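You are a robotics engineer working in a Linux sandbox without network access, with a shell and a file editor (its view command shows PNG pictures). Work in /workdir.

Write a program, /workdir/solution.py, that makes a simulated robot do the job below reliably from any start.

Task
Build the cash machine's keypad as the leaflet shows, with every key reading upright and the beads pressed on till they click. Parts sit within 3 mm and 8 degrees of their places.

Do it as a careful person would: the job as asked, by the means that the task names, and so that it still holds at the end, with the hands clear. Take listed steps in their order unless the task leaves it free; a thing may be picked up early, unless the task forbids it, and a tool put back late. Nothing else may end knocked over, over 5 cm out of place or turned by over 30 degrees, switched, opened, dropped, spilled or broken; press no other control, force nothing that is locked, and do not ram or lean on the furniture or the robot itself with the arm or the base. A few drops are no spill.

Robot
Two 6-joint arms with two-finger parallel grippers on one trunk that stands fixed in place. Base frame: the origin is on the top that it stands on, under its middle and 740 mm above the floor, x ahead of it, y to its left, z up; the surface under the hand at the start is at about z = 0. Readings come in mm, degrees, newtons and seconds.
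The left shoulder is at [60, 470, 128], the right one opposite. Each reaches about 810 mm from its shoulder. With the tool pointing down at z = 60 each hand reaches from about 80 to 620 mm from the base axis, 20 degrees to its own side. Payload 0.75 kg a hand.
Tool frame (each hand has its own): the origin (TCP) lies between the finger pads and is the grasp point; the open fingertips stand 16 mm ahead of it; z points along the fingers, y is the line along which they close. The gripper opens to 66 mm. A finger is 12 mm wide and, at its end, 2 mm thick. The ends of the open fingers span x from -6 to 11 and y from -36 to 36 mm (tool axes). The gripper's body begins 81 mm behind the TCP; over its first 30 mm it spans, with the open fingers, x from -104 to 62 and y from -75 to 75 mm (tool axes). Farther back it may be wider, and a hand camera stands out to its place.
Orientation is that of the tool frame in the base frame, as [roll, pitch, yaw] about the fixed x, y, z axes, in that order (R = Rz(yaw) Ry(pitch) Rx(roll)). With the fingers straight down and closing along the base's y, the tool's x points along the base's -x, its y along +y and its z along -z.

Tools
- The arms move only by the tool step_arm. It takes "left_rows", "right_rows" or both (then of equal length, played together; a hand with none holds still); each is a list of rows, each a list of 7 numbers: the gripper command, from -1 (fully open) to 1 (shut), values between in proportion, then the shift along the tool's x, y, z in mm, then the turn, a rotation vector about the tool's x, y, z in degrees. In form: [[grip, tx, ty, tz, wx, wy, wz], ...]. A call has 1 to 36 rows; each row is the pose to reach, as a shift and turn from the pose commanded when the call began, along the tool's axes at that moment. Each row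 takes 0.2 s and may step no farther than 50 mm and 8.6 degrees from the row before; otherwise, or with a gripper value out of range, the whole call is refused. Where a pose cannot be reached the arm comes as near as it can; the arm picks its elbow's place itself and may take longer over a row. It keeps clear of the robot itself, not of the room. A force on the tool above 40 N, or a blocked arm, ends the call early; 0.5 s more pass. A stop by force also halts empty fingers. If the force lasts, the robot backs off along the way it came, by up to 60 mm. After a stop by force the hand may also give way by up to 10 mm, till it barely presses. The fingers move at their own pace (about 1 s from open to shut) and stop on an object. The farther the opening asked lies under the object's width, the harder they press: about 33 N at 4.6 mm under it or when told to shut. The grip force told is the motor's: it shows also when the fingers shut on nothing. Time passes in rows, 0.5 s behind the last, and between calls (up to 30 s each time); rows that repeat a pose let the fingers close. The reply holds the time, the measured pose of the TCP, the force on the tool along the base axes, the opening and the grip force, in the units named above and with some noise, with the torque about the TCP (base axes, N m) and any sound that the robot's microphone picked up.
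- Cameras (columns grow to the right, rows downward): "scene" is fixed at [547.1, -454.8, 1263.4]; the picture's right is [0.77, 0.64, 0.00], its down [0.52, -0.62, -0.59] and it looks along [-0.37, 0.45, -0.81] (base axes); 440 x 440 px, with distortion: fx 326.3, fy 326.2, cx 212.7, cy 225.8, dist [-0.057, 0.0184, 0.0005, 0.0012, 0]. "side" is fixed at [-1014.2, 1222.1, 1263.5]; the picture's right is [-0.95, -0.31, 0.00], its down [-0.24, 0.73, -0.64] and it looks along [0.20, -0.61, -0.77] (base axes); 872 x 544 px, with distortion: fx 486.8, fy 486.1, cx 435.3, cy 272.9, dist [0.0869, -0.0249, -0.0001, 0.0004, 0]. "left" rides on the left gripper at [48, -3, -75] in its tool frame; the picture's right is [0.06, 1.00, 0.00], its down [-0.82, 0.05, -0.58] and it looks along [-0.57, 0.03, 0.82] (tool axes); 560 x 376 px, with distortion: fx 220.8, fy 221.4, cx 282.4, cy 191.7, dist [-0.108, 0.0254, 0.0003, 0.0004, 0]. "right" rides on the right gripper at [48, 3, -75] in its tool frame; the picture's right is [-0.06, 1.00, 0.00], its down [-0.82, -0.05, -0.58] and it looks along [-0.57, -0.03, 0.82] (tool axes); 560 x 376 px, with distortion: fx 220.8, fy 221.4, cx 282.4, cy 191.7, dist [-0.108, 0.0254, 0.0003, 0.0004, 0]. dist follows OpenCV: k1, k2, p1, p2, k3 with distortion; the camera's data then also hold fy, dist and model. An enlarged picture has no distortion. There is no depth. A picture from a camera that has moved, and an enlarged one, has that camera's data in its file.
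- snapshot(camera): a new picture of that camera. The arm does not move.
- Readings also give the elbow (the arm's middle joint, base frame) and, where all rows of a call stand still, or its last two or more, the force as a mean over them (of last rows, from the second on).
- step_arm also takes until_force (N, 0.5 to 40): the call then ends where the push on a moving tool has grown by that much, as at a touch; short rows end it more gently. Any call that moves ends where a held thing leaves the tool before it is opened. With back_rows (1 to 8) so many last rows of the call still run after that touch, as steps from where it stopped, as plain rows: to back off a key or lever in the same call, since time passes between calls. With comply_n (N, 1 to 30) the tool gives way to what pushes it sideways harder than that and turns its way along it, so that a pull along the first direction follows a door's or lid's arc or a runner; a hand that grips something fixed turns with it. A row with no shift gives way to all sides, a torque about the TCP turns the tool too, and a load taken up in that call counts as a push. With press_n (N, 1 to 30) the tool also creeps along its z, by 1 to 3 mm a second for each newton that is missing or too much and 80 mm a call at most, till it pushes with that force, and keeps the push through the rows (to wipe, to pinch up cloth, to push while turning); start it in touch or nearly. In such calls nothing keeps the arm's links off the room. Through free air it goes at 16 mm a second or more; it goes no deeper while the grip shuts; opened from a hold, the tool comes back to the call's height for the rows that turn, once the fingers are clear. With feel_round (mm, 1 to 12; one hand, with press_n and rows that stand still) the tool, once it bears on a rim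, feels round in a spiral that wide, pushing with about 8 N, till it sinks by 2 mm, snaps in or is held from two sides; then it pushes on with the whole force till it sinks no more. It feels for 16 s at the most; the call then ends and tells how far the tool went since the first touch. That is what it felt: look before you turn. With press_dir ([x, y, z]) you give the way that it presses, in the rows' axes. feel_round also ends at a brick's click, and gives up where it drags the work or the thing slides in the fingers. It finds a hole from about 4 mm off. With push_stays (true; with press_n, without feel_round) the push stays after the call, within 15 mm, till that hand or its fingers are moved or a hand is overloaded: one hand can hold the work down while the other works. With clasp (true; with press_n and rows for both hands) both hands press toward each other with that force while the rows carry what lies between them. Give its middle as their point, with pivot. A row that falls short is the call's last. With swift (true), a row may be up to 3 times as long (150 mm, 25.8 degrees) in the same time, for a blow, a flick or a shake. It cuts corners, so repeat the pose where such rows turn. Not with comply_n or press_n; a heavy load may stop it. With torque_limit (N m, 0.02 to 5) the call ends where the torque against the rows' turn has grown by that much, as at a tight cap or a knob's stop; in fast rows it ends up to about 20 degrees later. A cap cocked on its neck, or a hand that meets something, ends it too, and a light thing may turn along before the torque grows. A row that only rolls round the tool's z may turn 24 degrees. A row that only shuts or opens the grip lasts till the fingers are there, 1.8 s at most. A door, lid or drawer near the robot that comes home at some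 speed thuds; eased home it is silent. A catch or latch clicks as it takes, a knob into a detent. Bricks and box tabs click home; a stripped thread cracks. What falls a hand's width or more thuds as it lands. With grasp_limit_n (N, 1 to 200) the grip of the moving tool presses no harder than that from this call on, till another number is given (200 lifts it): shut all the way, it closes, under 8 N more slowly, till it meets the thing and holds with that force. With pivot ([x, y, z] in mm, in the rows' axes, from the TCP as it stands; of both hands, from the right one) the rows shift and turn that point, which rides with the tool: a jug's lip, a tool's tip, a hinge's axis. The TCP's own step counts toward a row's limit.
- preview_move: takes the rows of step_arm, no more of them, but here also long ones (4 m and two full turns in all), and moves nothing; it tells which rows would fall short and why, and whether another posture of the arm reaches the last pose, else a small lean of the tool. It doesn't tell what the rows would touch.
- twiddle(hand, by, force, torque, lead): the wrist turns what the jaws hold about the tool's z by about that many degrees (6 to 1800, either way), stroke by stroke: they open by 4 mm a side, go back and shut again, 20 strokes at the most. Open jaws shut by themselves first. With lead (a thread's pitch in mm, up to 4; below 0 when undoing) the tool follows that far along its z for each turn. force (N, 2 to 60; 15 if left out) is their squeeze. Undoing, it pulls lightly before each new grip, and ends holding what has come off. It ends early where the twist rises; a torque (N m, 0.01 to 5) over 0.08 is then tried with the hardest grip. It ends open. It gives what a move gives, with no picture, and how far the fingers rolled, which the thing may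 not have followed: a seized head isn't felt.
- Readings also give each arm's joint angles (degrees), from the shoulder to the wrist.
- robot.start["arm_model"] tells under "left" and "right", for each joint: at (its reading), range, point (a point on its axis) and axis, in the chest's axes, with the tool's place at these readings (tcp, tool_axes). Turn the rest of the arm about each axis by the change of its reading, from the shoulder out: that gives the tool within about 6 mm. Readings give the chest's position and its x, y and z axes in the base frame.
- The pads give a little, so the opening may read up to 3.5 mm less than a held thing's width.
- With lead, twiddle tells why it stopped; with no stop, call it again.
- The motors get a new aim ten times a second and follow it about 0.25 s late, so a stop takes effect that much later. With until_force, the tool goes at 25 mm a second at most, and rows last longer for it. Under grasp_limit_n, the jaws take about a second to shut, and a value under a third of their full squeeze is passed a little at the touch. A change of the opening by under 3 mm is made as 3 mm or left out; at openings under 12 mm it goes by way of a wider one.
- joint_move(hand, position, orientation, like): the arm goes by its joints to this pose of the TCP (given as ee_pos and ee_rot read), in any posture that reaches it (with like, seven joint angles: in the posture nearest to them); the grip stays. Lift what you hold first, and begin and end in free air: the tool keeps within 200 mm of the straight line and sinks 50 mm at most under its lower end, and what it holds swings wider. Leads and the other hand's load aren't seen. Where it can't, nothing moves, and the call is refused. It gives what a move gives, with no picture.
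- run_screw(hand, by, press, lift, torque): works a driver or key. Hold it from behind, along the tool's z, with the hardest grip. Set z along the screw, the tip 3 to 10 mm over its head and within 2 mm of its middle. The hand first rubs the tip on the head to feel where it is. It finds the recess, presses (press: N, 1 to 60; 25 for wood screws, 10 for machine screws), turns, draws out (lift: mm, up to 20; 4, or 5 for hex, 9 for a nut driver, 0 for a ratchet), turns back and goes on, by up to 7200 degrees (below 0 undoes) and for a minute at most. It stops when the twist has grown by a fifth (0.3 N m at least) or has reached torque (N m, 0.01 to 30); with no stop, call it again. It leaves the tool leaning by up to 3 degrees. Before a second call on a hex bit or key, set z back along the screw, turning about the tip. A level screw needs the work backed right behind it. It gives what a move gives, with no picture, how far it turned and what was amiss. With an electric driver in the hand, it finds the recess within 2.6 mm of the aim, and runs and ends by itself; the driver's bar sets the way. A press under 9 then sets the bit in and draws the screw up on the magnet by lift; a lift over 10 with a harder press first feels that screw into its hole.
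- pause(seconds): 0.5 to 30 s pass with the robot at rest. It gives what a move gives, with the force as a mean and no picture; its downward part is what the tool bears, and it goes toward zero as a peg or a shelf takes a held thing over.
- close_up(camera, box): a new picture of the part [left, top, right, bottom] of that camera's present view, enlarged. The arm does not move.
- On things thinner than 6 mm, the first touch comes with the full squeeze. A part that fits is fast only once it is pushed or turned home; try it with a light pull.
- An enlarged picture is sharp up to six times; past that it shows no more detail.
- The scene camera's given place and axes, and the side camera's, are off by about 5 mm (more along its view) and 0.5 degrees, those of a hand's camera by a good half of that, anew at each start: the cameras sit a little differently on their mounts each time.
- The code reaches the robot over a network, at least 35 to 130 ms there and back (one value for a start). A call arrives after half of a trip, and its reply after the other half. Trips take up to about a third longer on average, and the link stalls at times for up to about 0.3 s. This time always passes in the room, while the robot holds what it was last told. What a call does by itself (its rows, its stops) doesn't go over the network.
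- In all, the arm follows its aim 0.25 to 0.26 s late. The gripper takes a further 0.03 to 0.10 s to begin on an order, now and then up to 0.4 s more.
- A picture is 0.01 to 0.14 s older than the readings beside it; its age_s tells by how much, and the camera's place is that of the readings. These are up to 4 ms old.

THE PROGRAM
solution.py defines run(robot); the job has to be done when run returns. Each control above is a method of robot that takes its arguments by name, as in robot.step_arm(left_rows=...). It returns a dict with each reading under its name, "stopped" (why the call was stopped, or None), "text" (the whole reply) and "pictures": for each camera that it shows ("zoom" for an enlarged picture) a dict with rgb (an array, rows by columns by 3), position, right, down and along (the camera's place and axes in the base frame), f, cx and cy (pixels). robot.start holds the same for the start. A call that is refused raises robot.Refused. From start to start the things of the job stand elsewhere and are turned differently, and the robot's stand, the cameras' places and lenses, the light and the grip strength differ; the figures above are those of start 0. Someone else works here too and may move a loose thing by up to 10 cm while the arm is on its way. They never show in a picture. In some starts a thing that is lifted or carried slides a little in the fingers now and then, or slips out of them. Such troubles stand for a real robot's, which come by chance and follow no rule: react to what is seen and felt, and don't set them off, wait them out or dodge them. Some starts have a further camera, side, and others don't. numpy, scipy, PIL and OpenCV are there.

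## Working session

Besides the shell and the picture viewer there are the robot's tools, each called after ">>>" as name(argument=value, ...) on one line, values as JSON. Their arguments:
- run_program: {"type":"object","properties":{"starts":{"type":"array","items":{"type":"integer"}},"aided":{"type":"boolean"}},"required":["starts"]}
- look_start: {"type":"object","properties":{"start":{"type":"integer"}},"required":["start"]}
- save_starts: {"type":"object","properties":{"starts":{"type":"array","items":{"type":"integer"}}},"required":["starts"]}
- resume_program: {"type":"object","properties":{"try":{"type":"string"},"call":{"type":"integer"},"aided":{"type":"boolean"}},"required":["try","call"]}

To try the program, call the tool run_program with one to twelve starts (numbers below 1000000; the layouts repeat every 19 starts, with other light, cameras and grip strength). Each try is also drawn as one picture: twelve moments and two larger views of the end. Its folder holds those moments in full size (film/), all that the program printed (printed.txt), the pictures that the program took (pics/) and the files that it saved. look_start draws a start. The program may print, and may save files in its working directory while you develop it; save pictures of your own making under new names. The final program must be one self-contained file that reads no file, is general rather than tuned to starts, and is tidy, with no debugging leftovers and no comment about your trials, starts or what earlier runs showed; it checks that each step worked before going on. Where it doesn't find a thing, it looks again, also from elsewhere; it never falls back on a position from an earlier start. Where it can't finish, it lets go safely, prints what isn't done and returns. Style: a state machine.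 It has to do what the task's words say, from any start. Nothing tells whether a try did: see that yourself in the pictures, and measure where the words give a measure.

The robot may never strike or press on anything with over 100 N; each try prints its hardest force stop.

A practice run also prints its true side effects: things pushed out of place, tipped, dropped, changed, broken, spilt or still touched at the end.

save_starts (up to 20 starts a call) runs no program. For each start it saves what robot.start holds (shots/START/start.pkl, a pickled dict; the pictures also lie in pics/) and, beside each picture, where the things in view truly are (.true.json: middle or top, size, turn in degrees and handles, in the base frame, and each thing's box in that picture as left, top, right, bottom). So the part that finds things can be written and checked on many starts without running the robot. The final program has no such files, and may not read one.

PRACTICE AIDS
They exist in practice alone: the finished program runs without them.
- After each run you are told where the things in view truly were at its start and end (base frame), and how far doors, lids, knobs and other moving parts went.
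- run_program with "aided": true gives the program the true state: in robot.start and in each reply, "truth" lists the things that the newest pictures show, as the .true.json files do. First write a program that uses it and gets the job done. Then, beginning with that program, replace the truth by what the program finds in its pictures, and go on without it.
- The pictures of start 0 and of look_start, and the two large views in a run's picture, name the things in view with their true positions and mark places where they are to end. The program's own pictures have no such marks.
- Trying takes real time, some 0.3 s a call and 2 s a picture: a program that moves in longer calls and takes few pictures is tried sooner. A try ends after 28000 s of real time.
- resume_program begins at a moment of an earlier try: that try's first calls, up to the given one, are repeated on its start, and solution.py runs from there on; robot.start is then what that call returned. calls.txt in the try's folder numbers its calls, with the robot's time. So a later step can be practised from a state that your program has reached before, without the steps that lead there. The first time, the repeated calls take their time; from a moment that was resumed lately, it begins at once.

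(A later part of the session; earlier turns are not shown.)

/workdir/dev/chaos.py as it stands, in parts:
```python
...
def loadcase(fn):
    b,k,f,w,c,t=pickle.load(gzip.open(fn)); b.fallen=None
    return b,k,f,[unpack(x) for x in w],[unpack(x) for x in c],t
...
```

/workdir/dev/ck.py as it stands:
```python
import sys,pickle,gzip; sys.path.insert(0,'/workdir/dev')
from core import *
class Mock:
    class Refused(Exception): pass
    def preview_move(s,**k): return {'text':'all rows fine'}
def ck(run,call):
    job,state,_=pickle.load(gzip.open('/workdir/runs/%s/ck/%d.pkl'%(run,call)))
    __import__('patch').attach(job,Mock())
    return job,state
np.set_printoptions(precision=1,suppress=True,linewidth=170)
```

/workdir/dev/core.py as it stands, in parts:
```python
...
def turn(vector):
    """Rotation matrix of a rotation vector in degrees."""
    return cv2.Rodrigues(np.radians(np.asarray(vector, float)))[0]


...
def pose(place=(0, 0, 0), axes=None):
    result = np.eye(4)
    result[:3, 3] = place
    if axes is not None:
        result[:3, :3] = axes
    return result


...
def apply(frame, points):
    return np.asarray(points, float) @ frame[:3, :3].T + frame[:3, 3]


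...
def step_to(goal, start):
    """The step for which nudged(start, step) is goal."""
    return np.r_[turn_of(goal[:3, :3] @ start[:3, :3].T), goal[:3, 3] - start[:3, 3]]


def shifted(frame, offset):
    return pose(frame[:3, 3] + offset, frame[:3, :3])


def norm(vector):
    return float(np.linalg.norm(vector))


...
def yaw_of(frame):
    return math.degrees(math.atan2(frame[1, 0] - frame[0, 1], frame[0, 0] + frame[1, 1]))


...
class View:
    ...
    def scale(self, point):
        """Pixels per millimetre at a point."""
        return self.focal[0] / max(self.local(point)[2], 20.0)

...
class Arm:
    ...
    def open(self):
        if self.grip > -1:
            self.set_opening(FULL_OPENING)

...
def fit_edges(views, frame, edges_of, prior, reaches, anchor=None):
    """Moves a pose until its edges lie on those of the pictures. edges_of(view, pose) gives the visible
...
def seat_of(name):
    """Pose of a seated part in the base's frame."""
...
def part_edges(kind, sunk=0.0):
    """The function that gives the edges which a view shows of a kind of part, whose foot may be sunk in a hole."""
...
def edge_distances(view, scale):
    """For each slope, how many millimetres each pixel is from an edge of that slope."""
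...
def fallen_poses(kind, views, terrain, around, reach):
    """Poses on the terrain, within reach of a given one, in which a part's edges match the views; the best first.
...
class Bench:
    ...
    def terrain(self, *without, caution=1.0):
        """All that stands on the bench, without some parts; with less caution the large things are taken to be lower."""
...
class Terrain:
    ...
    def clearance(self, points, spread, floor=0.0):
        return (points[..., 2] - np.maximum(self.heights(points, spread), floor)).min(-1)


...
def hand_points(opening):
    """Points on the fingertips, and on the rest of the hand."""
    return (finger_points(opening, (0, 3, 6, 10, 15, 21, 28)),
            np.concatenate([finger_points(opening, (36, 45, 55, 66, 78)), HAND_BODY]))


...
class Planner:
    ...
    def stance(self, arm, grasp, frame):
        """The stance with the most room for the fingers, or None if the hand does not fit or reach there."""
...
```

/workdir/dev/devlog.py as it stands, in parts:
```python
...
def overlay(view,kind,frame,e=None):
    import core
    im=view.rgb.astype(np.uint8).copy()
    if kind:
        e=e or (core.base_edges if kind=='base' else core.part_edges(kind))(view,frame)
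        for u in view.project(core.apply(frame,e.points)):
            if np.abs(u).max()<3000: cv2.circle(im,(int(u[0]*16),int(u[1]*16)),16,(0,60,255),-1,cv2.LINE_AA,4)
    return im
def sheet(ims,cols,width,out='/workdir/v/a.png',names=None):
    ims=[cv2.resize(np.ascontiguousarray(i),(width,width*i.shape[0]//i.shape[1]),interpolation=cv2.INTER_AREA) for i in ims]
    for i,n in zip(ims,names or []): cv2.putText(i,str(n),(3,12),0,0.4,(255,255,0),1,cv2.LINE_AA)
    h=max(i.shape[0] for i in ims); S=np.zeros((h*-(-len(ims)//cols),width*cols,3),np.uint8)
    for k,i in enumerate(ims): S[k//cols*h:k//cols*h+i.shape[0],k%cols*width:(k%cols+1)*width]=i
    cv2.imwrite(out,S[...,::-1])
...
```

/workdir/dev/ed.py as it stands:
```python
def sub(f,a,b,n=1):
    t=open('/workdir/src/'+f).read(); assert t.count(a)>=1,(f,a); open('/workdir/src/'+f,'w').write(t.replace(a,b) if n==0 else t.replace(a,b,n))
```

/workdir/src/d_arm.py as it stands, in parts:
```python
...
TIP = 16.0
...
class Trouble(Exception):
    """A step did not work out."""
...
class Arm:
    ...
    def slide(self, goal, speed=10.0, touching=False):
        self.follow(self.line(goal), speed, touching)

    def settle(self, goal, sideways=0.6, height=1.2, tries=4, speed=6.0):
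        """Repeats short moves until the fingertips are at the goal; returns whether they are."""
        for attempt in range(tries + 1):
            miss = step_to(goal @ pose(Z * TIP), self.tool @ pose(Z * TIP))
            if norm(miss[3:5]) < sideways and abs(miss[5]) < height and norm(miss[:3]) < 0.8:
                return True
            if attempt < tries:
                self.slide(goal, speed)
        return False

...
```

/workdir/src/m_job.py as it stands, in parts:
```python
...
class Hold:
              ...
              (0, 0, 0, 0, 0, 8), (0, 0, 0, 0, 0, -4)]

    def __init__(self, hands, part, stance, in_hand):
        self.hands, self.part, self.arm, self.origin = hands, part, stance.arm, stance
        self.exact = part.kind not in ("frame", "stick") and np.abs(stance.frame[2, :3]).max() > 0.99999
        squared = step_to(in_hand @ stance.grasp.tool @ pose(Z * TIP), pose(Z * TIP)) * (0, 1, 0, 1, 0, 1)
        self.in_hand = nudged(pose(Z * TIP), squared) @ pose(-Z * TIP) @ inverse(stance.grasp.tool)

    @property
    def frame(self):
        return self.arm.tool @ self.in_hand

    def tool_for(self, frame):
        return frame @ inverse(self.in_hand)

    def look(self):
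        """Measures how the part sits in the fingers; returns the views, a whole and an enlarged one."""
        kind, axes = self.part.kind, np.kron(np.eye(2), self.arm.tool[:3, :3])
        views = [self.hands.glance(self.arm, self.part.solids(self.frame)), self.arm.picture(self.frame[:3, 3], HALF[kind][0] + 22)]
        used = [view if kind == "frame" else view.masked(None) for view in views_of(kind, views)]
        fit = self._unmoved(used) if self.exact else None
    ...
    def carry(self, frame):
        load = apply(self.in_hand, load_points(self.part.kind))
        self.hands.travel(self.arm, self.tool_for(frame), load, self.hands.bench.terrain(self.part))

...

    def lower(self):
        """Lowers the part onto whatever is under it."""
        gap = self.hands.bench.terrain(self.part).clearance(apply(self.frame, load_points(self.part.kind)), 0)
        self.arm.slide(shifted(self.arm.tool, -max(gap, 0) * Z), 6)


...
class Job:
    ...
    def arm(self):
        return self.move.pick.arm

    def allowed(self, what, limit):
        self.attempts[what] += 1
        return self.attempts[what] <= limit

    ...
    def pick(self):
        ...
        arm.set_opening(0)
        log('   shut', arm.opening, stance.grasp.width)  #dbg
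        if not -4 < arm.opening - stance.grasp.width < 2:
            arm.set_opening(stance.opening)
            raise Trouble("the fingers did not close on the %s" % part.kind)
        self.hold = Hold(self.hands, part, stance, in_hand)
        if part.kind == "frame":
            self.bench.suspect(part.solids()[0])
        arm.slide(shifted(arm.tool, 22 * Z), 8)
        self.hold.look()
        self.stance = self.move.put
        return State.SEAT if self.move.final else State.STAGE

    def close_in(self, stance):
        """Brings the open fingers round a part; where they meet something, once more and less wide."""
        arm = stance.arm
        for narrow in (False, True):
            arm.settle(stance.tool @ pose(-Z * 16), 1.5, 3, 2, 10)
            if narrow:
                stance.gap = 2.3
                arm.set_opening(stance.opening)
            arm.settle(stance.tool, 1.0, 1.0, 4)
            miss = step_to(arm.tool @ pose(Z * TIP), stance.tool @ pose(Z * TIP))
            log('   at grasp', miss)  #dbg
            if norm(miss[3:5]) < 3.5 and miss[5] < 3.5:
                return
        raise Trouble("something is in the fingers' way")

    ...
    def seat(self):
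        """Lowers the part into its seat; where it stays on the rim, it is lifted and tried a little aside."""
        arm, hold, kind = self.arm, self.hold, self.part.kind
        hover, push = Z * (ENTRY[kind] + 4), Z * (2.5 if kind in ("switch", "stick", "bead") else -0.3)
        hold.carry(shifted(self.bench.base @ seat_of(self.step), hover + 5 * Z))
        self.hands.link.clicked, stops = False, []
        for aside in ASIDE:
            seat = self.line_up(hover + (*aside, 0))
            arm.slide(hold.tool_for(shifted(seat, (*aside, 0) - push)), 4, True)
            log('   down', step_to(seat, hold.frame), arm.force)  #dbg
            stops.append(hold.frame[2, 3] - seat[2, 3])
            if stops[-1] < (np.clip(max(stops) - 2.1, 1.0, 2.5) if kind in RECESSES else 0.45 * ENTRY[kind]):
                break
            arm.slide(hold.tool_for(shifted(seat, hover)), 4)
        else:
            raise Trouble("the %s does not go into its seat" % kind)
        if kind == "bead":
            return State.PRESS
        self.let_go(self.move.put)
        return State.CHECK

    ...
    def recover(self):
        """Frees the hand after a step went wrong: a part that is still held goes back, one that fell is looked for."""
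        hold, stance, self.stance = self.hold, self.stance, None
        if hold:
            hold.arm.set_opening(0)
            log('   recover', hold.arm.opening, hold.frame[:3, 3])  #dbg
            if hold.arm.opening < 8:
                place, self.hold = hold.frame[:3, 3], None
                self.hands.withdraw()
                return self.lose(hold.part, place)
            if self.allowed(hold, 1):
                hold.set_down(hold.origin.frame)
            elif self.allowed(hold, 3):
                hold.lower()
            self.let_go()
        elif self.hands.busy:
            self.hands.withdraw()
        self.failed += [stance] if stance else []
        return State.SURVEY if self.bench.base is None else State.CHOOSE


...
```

```bash
cd /workdir/dev; cat > /tmp/e4.py <<'E'
from ed import sub
sub('d_arm.py','''        """Repeats short moves until the fingertips are at the goal; returns whether they are."""
        for attempt in range(tries + 1):
            miss = step_to(goal @ pose(Z * TIP), self.tool @ pose(Z * TIP))
''','''        """Repeats short moves until the fingertips are at the goal, asking less as the tries run out."""
        for attempt in range(tries + 1):
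            miss = step_to(goal @ pose(Z * TIP), self.tool @ pose(Z * TIP)) / (1 + (attempt / tries) ** 2)
''')
sub('m_job.py','arm.settle(stance.tool, 1.0, 1.0, 4)','arm.settle(stance.tool, 1.0, 1.0, 7)')
sub('m_job.py','''        hold.carry(shifted(self.bench.base @ seat_of(self.step), hover + 5 * Z))
''','''        seat = self.bench.base @ seat_of(self.step)
        if self.bench.terrain(self.part).clearance(apply(hold.tool_for(seat), hand_points(hold.width)[0]), 0) < 0.2:
            raise Trouble("the fingers sit too low on the %s" % kind)
        hold.carry(shifted(seat, hover + 5 * Z))
''')
sub('m_job.py','''    def tool_for(self, frame):''','''    @property
    def width(self):
        return self.origin.grasp.width

    def tool_for(self, frame):''')
sub('m_job.py','''    def lower(self):''','''    def lift(self):
        """Raises the part straight up and makes sure that it came along."""
        self.arm.slide(shifted(self.arm.tool, 22 * Z), 8)
        self.look()

    def lower(self):''')
sub('m_job.py','''        arm.slide(shifted(arm.tool, 22 * Z), 8)
        self.hold.look()
''','''        self.hold.lift()
''')
sub('m_job.py','''            if self.allowed(hold, 1):
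                hold.set_down''','''            if self.allowed(hold, 1):
                hold.lift()
                hold.set_down''')
E
PYTHONPATH=. python3 /tmp/e4.py; sh build.sh
cat > q16.py <<'E'
from ck import *
import chaos,glob
from devlog import sheet,overlay
ims,names=[],[]
for fn in sorted(glob.glob('/workdir/runs/023_start*/drops/*.pkl'),key=lambda f:(f[-5],f)):
    if 'start0/' in fn: continue
    b,k,f,W,C,t=chaos.loadcase(fn); tr=[x for x in t if k in x['name']] if t else []
    print(fn[18:],k,f[:3,3],round(yaw_of(f)),[v.registered for v in W],tr and {a:tr[0][a] for a in tr[0] if a in('middle','size')})
    ims.append(overlay((C if k=='stick' else W)[1],None,None)); names.append(fn[18:-4])
sheet(ims,4,350,names=names)
E
python3 q16.py
```

```text
start15/drops/0.pkl stick [ 364.4 -117.2   51.8] 0 [True, True, True, True] {'size': [18.0, 97.0, 17.0]}
start18/drops/0.pkl stick [ 367.6 -112.5   49.8] -115 [True, True, True, True] {'size': [18.0, 97.0, 17.0]}
start31/drops/0.pkl stick [334.9 -34.1  58.2] -29 [True, True, True, True] {'size': [18.0, 97.0, 17.0]}
start36/drops/0.pkl stick [365.2   9.2  48.3] 0 [True, True, True, True] {'size': [18.0, 97.0, 17.0]}
start45/drops/0.pkl stick [ 376.2 -156.8   53.5] -5 [True, True, True, True] {'size': [18.0, 97.0, 17.0]}
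start49/drops/0.pkl stick [335.3 -97.1  51.3] -11 [True, True, True, True] {'size': [18.0, 97.0, 17.0]}
start85/drops/0.pkl stick [ 359.9 -122.7   52.4] -11 [True, True, True, True] {'size': [18.0, 97.0, 17.0]}
start15/drops/1.pkl frame [ 389.1 -176.    61.4] 0 [True, False, False, True] {'size': [204.0, 152.0, 6.0]}
start18/drops/1.pkl frame [384.1 -90.   61.5] 0 [True, False, True, True] {'size': [204.0, 152.0, 6.0]}
start31/drops/1.pkl frame [ 376.5 -191.3   63. ] 0 [True, False, True, False] {'size': [204.0, 152.0, 6.0]}
start36/drops/1.pkl frame [279.3 -11.   58.1] 0 [False, True, True, True] {'size': [204.0, 152.0, 6.0]}
start45/drops/1.pkl frame [ 356.1 -146.1   61.6] 0 [True, True, True, False] {'size': [204.0, 152.0, 6.0]}
start49/drops/1.pkl frame [306.1 -94.9  61. ] 0 [True, True, True, False] {'size': [204.0, 152.0, 6.0]}
start85/drops/1.pkl frame [ 371.  -176.6   61.8] 0 [True, True, True, False] {'size': [204.0, 152.0, 6.0]}
```

View /workdir/v/a.png

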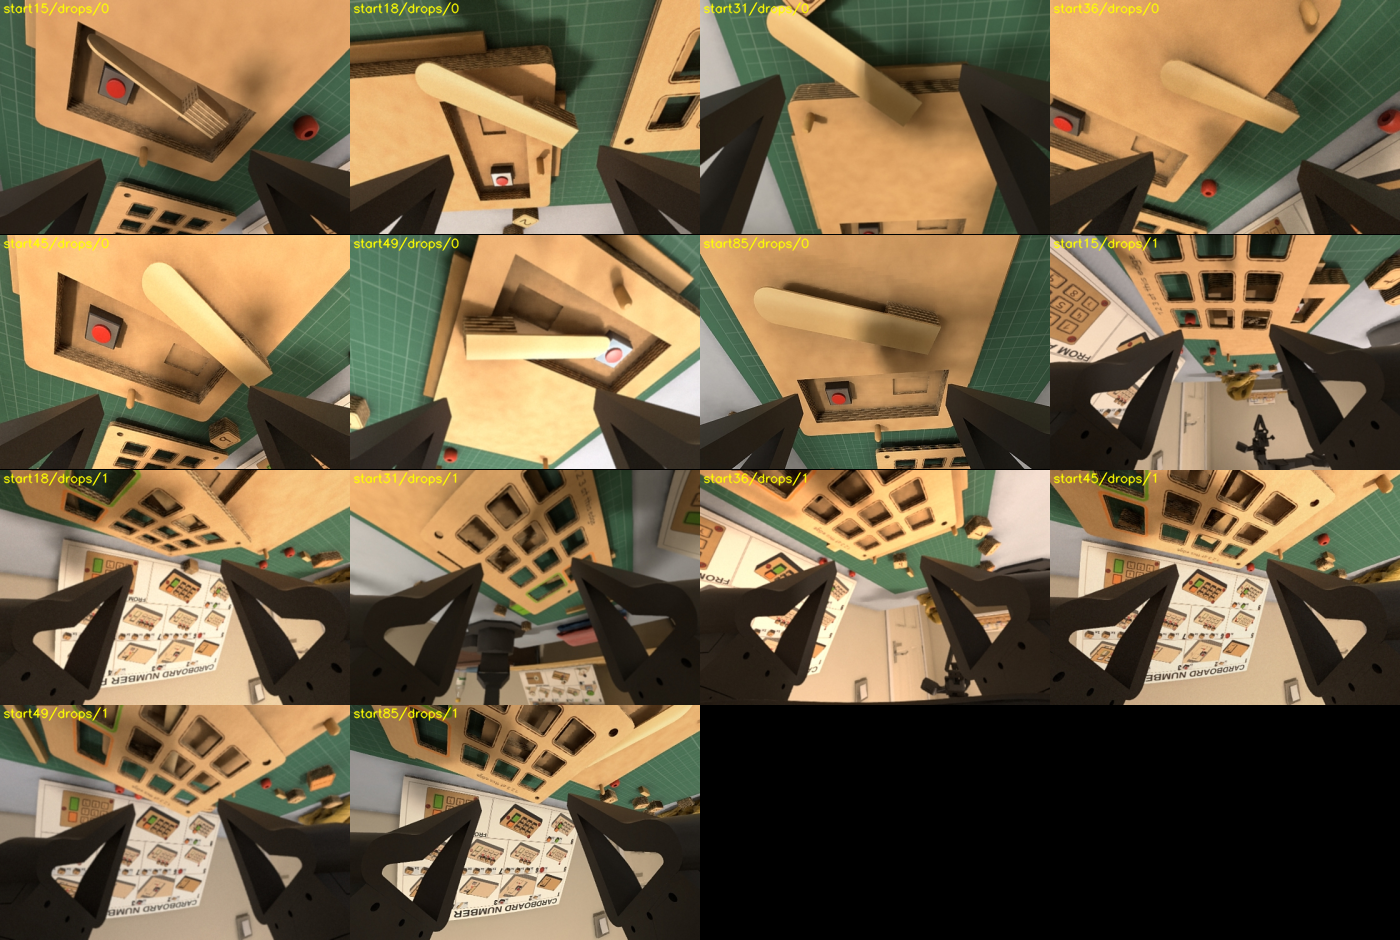

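```bash
cd /workdir/dev; cat > q17.py <<'E'
from ck import *
import chaos,glob,time
from devlog import sheet,overlay
ims,names=[],[]; kind=sys.argv[1]; use=sys.argv[2]; GT={}
for fn in sorted(glob.glob('/workdir/runs/023_start*/drops/*.pkl')):
    if 'start0/' in fn: continue
    b,k,f,W,C,t=chaos.loadcase(fn)
    if k!=kind: continue
    tr=[x for x in t if k in x['name']][0]; mid=np.array([v for a,v in tr.items() if a.startswith('middle')][0])
    V=(C if use=='c' else W)[:3]; t0=time.time()
    F=fallen_poses(k,V,b.terrain(),f,60); out=[]
    for s,g in F[:8]:
        fit=fit_edges(V,g,part_edges(k),(4,4,4,3,3,3),(2,1.2,.8,.5)); m=apply(fit.pose,(-33.5,0,1) if k=='stick' else 0*Z)
        out.append((s,fit.support,norm(m-mid-(4,2,0)),fit.pose))
    print(fn[18:-12],'%.0fs'%(time.time()-t0),' '.join('%.2f/%.2f/%.0f'%o[:3] for o in out),flush=True)
    best=max(out,key=lambda o:o[0]*o[1]); ims.append(overlay(V[1 if k=='stick' else 0],k,best[3])); names.append(fn[18:-4])
sheet(ims,4,350,names=names)
E
python3 q17.py stick c
```

```text
Traceback (most recent call last):
  File "/workdir/dev/q17.py", line 9, in <module>
    tr=[x for x in t if k in x['name']][0]; mid=np.array([v for a,v in tr.items() if a.startswith('middle')][0])
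                                                         ~~~~~~~~~~~~~~~~~~~~~~~~~~~~~~~~~~~~~~~~~~~~~~~~~~~^^^
IndexError: list index out of range
```

View /workdir/v/a.png

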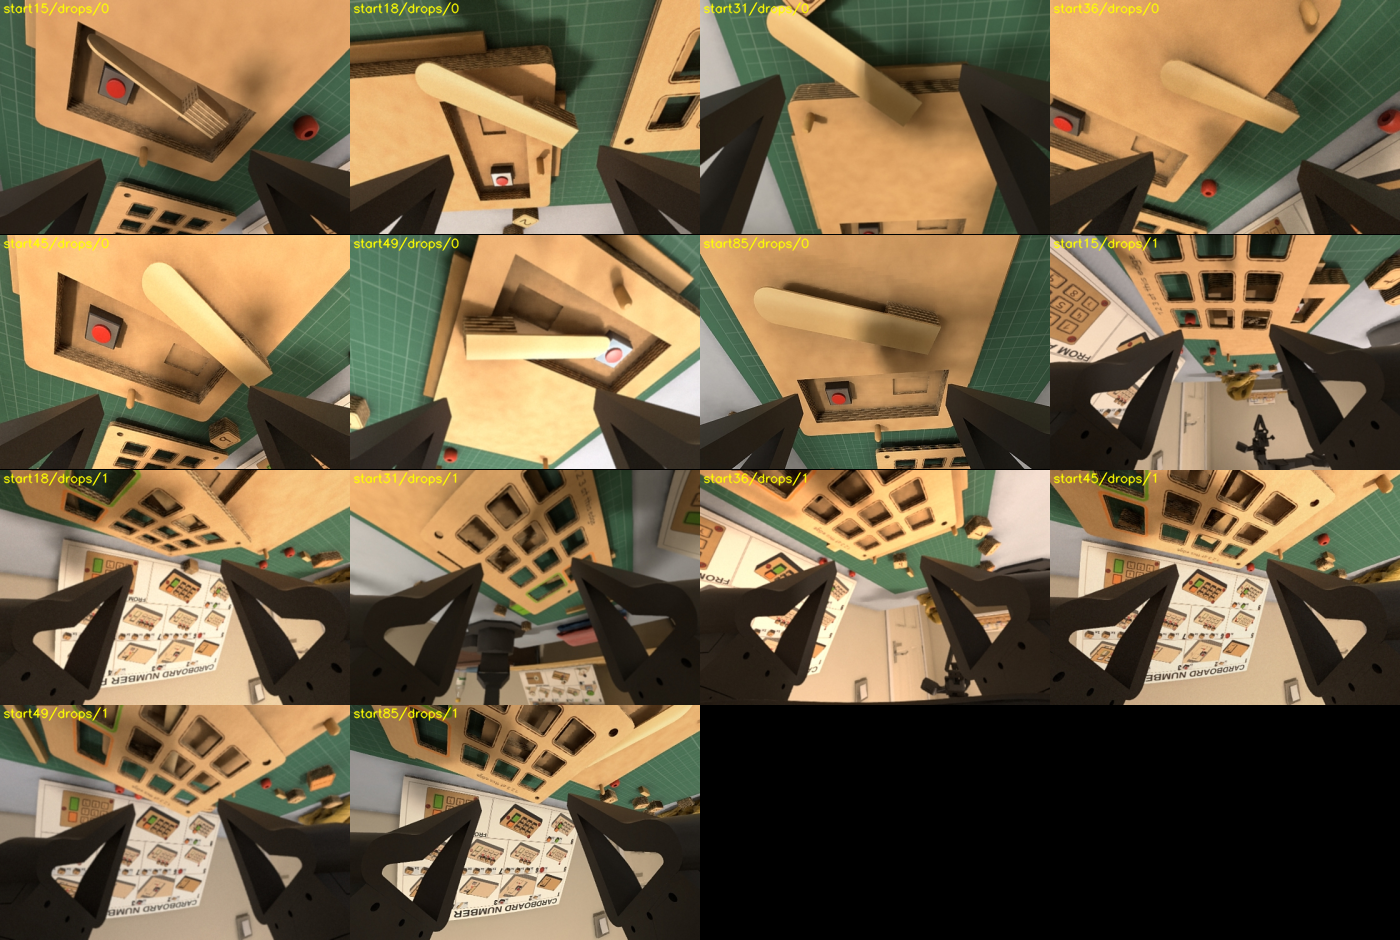

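```bash
cd /workdir/dev; python3 - <<'E'
from ck import *
import chaos
t=chaos.loadcase('/workdir/runs/023_start15/drops/0.pkl')[5]
print([x for x in t if 'stick' in x['name']])
E
sed -i "s/if a.startswith('middle')/if a in('middle','position','centre','center','pos','at','xyz','place')/" q17.py; python3 q17.py stick c
```

```text
[{'name': 'spring stick', 'centre': [326.0, -99.0, 26.0], 'size': [18.0, 97.0, 17.0], 'yaw': 134.0, 'tilt': 90, 'foot_top_z': [17.0, 35.0]}]
start15 10s 0.19/0.39/55 0.19/0.37/55 0.19/0.38/55 0.19/0.38/55 0.19/0.39/56 0.19/0.36/54 0.19/0.40/57 0.19/0.35/54
start18 11s 0.28/0.84/0 0.27/0.84/0 0.27/0.84/0 0.26/0.84/0 0.26/0.84/0 0.26/0.84/0 0.25/0.84/0 0.24/0.84/0
start31 12s 0.25/0.86/6 0.24/0.86/6 0.24/0.87/6 0.24/0.86/6 0.23/0.86/6 0.23/0.86/6 0.23/0.86/6 0.23/0.86/6
start36 12s 0.16/0.23/101 0.16/0.32/11 0.16/0.33/11 0.16/0.27/73 0.15/0.32/94 0.15/0.37/80 0.15/0.25/16 0.15/0.28/112
start45 12s 0.23/0.82/3 0.22/0.68/6 0.22/0.82/3 0.22/0.82/3 0.21/0.55/4 0.21/0.82/3 0.21/0.82/3 0.20/0.68/4
start49 12s 0.32/0.89/1 0.31/0.89/1 0.30/0.89/1 0.30/0.89/1 0.30/0.89/1 0.28/0.89/1 0.28/0.89/1 0.27/0.78/2
start85 12s 0.24/0.86/3 0.23/0.86/3 0.23/0.86/3 0.23/0.86/3 0.23/0.70/3 0.22/0.69/3 0.21/0.86/3 0.21/0.86/3
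```

```bash
cd /workdir/dev; cat > q18.py <<'E'
from ck import *
import chaos,glob,time,pickle
from devlog import sheet,overlay
GT={}; ims=[]
for fn in sorted(glob.glob('/workdir/runs/023_start*/drops/*.pkl')):
    if 'start0/' in fn: continue
    b,k,f,W,C,t=chaos.loadcase(fn)
    tr=[x for x in t if k in x['name']][0]; mid=np.array(tr['centre'])+(4,2,0); V=C if k=='stick' else W
    off=np.array((-33.5,0,1)) if k=='stick' else 0*Z; best=None; tilt=tr.get('tilt',0)
    for yaw in (tr['yaw']+90,tr['yaw']-90):
      for az in range(0,360,30 if tilt else 360):
        R=turn(turn(Z*az)@X*tilt)@turn(Z*yaw); g=pose(mid-R@off,R)
        fit=fit_edges(V,g,part_edges(k),(8,8,8,4,4,3),(6,4,2,1.2,.8,.5))
        if best is None or fit.support>best.support: best=fit
    GT[fn]=best.pose; print(fn[18:],tr['centre'],tr['yaw'],tilt,'%.2f'%best.support,flush=True)
    if k=='stick' and ('t15' in fn or 't36' in fn):
        for v in V[:3]:
            d=edge_distances(v,v.scale(mid)); im=overlay(v,k,best.pose); im[d.min(0)==0]=255; ims.append(im)
pickle.dump(GT,open('/tmp/gt.pkl','wb')); sheet(ims,3,460)
E
python3 q18.py
```

```text
start15/drops/0.pkl [326.0, -99.0, 26.0] 134.0 90 0.43
start15/drops/1.pkl [393.0, -202.0, 38.0] -91.0 13 0.82
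start18/drops/0.pkl [389.0, -81.0, 40.0] 149.0 0 0.87
start18/drops/1.pkl [411.0, -108.0, 42.0] -107.0 20 0.74
start31/drops/0.pkl [296.0, 14.0, 33.0] -130.0 19 0.85
start31/drops/1.pkl [382.0, -212.0, 41.0] -90.0 14 0.77
start36/drops/0.pkl [341.0, 25.0, 29.0] -88.0 14 0.85
start36/drops/1.pkl [290.0, -25.0, 45.0] -90.0 6 0.77
start45/drops/0.pkl [358.0, -125.0, 40.0] -106.0 0 0.89
start45/drops/1.pkl [366.0, -166.0, 52.0] -91.0 2 0.87
start49/drops/0.pkl [304.0, -106.0, 32.0] -75.0 15 0.90
start49/drops/1.pkl [315.0, -112.0, 48.0] -96.0 12 0.65
start85/drops/0.pkl [323.0, -88.0, 40.0] -107.0 0 0.77
start85/drops/1.pkl [378.0, -202.0, 37.0] -91.0 9 0.89
```

View /workdir/v/a.png

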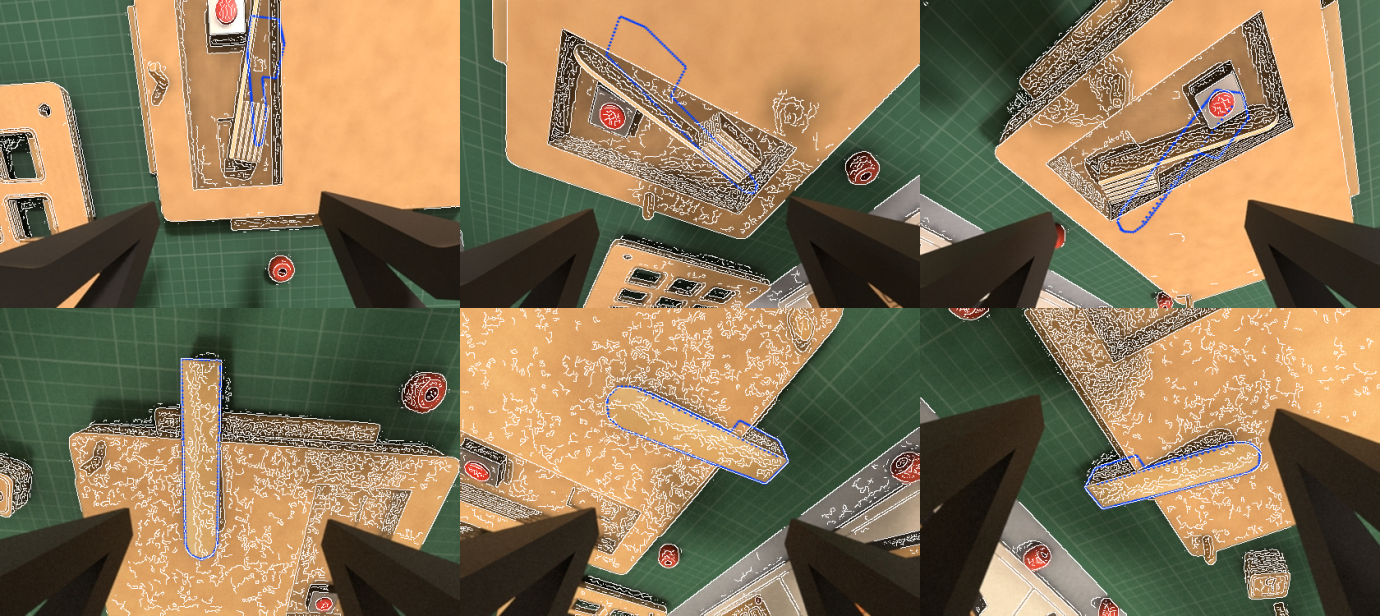

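```bash
cd /workdir; ls; wc -l src/*.py; ls runs | tail -30
```

```text
dev
pics
runs
shots
solution.py
src
start0
v
    85 src/a_geom.py
    62 src/b_kin.py
   215 src/c_view.py
   297 src/d_arm.py
   150 src/e_edges.py
    96 src/f_parts.py
   300 src/g_find.py
    90 src/g_search.py
   331 src/h_bench.py
    70 src/i_plan.py
    93 src/j_hands.py
   218 src/k_grasp.py
   145 src/l_scout.py
   442 src/m_job.py
  2594 total
013_start20
013_start22
013_start24
013_start29
015_start2
016_start0
016_start16
016_start6
017_start0
018_start0
019_start1
019_start10
019_start13
019_start14
019_start16
019_start2
019_start3
019_start5
019_start6
019_start8
020_start13
021_start13
023_start0
023_start15
023_start18
023_start31
023_start36
023_start45
023_start49
023_start85
```

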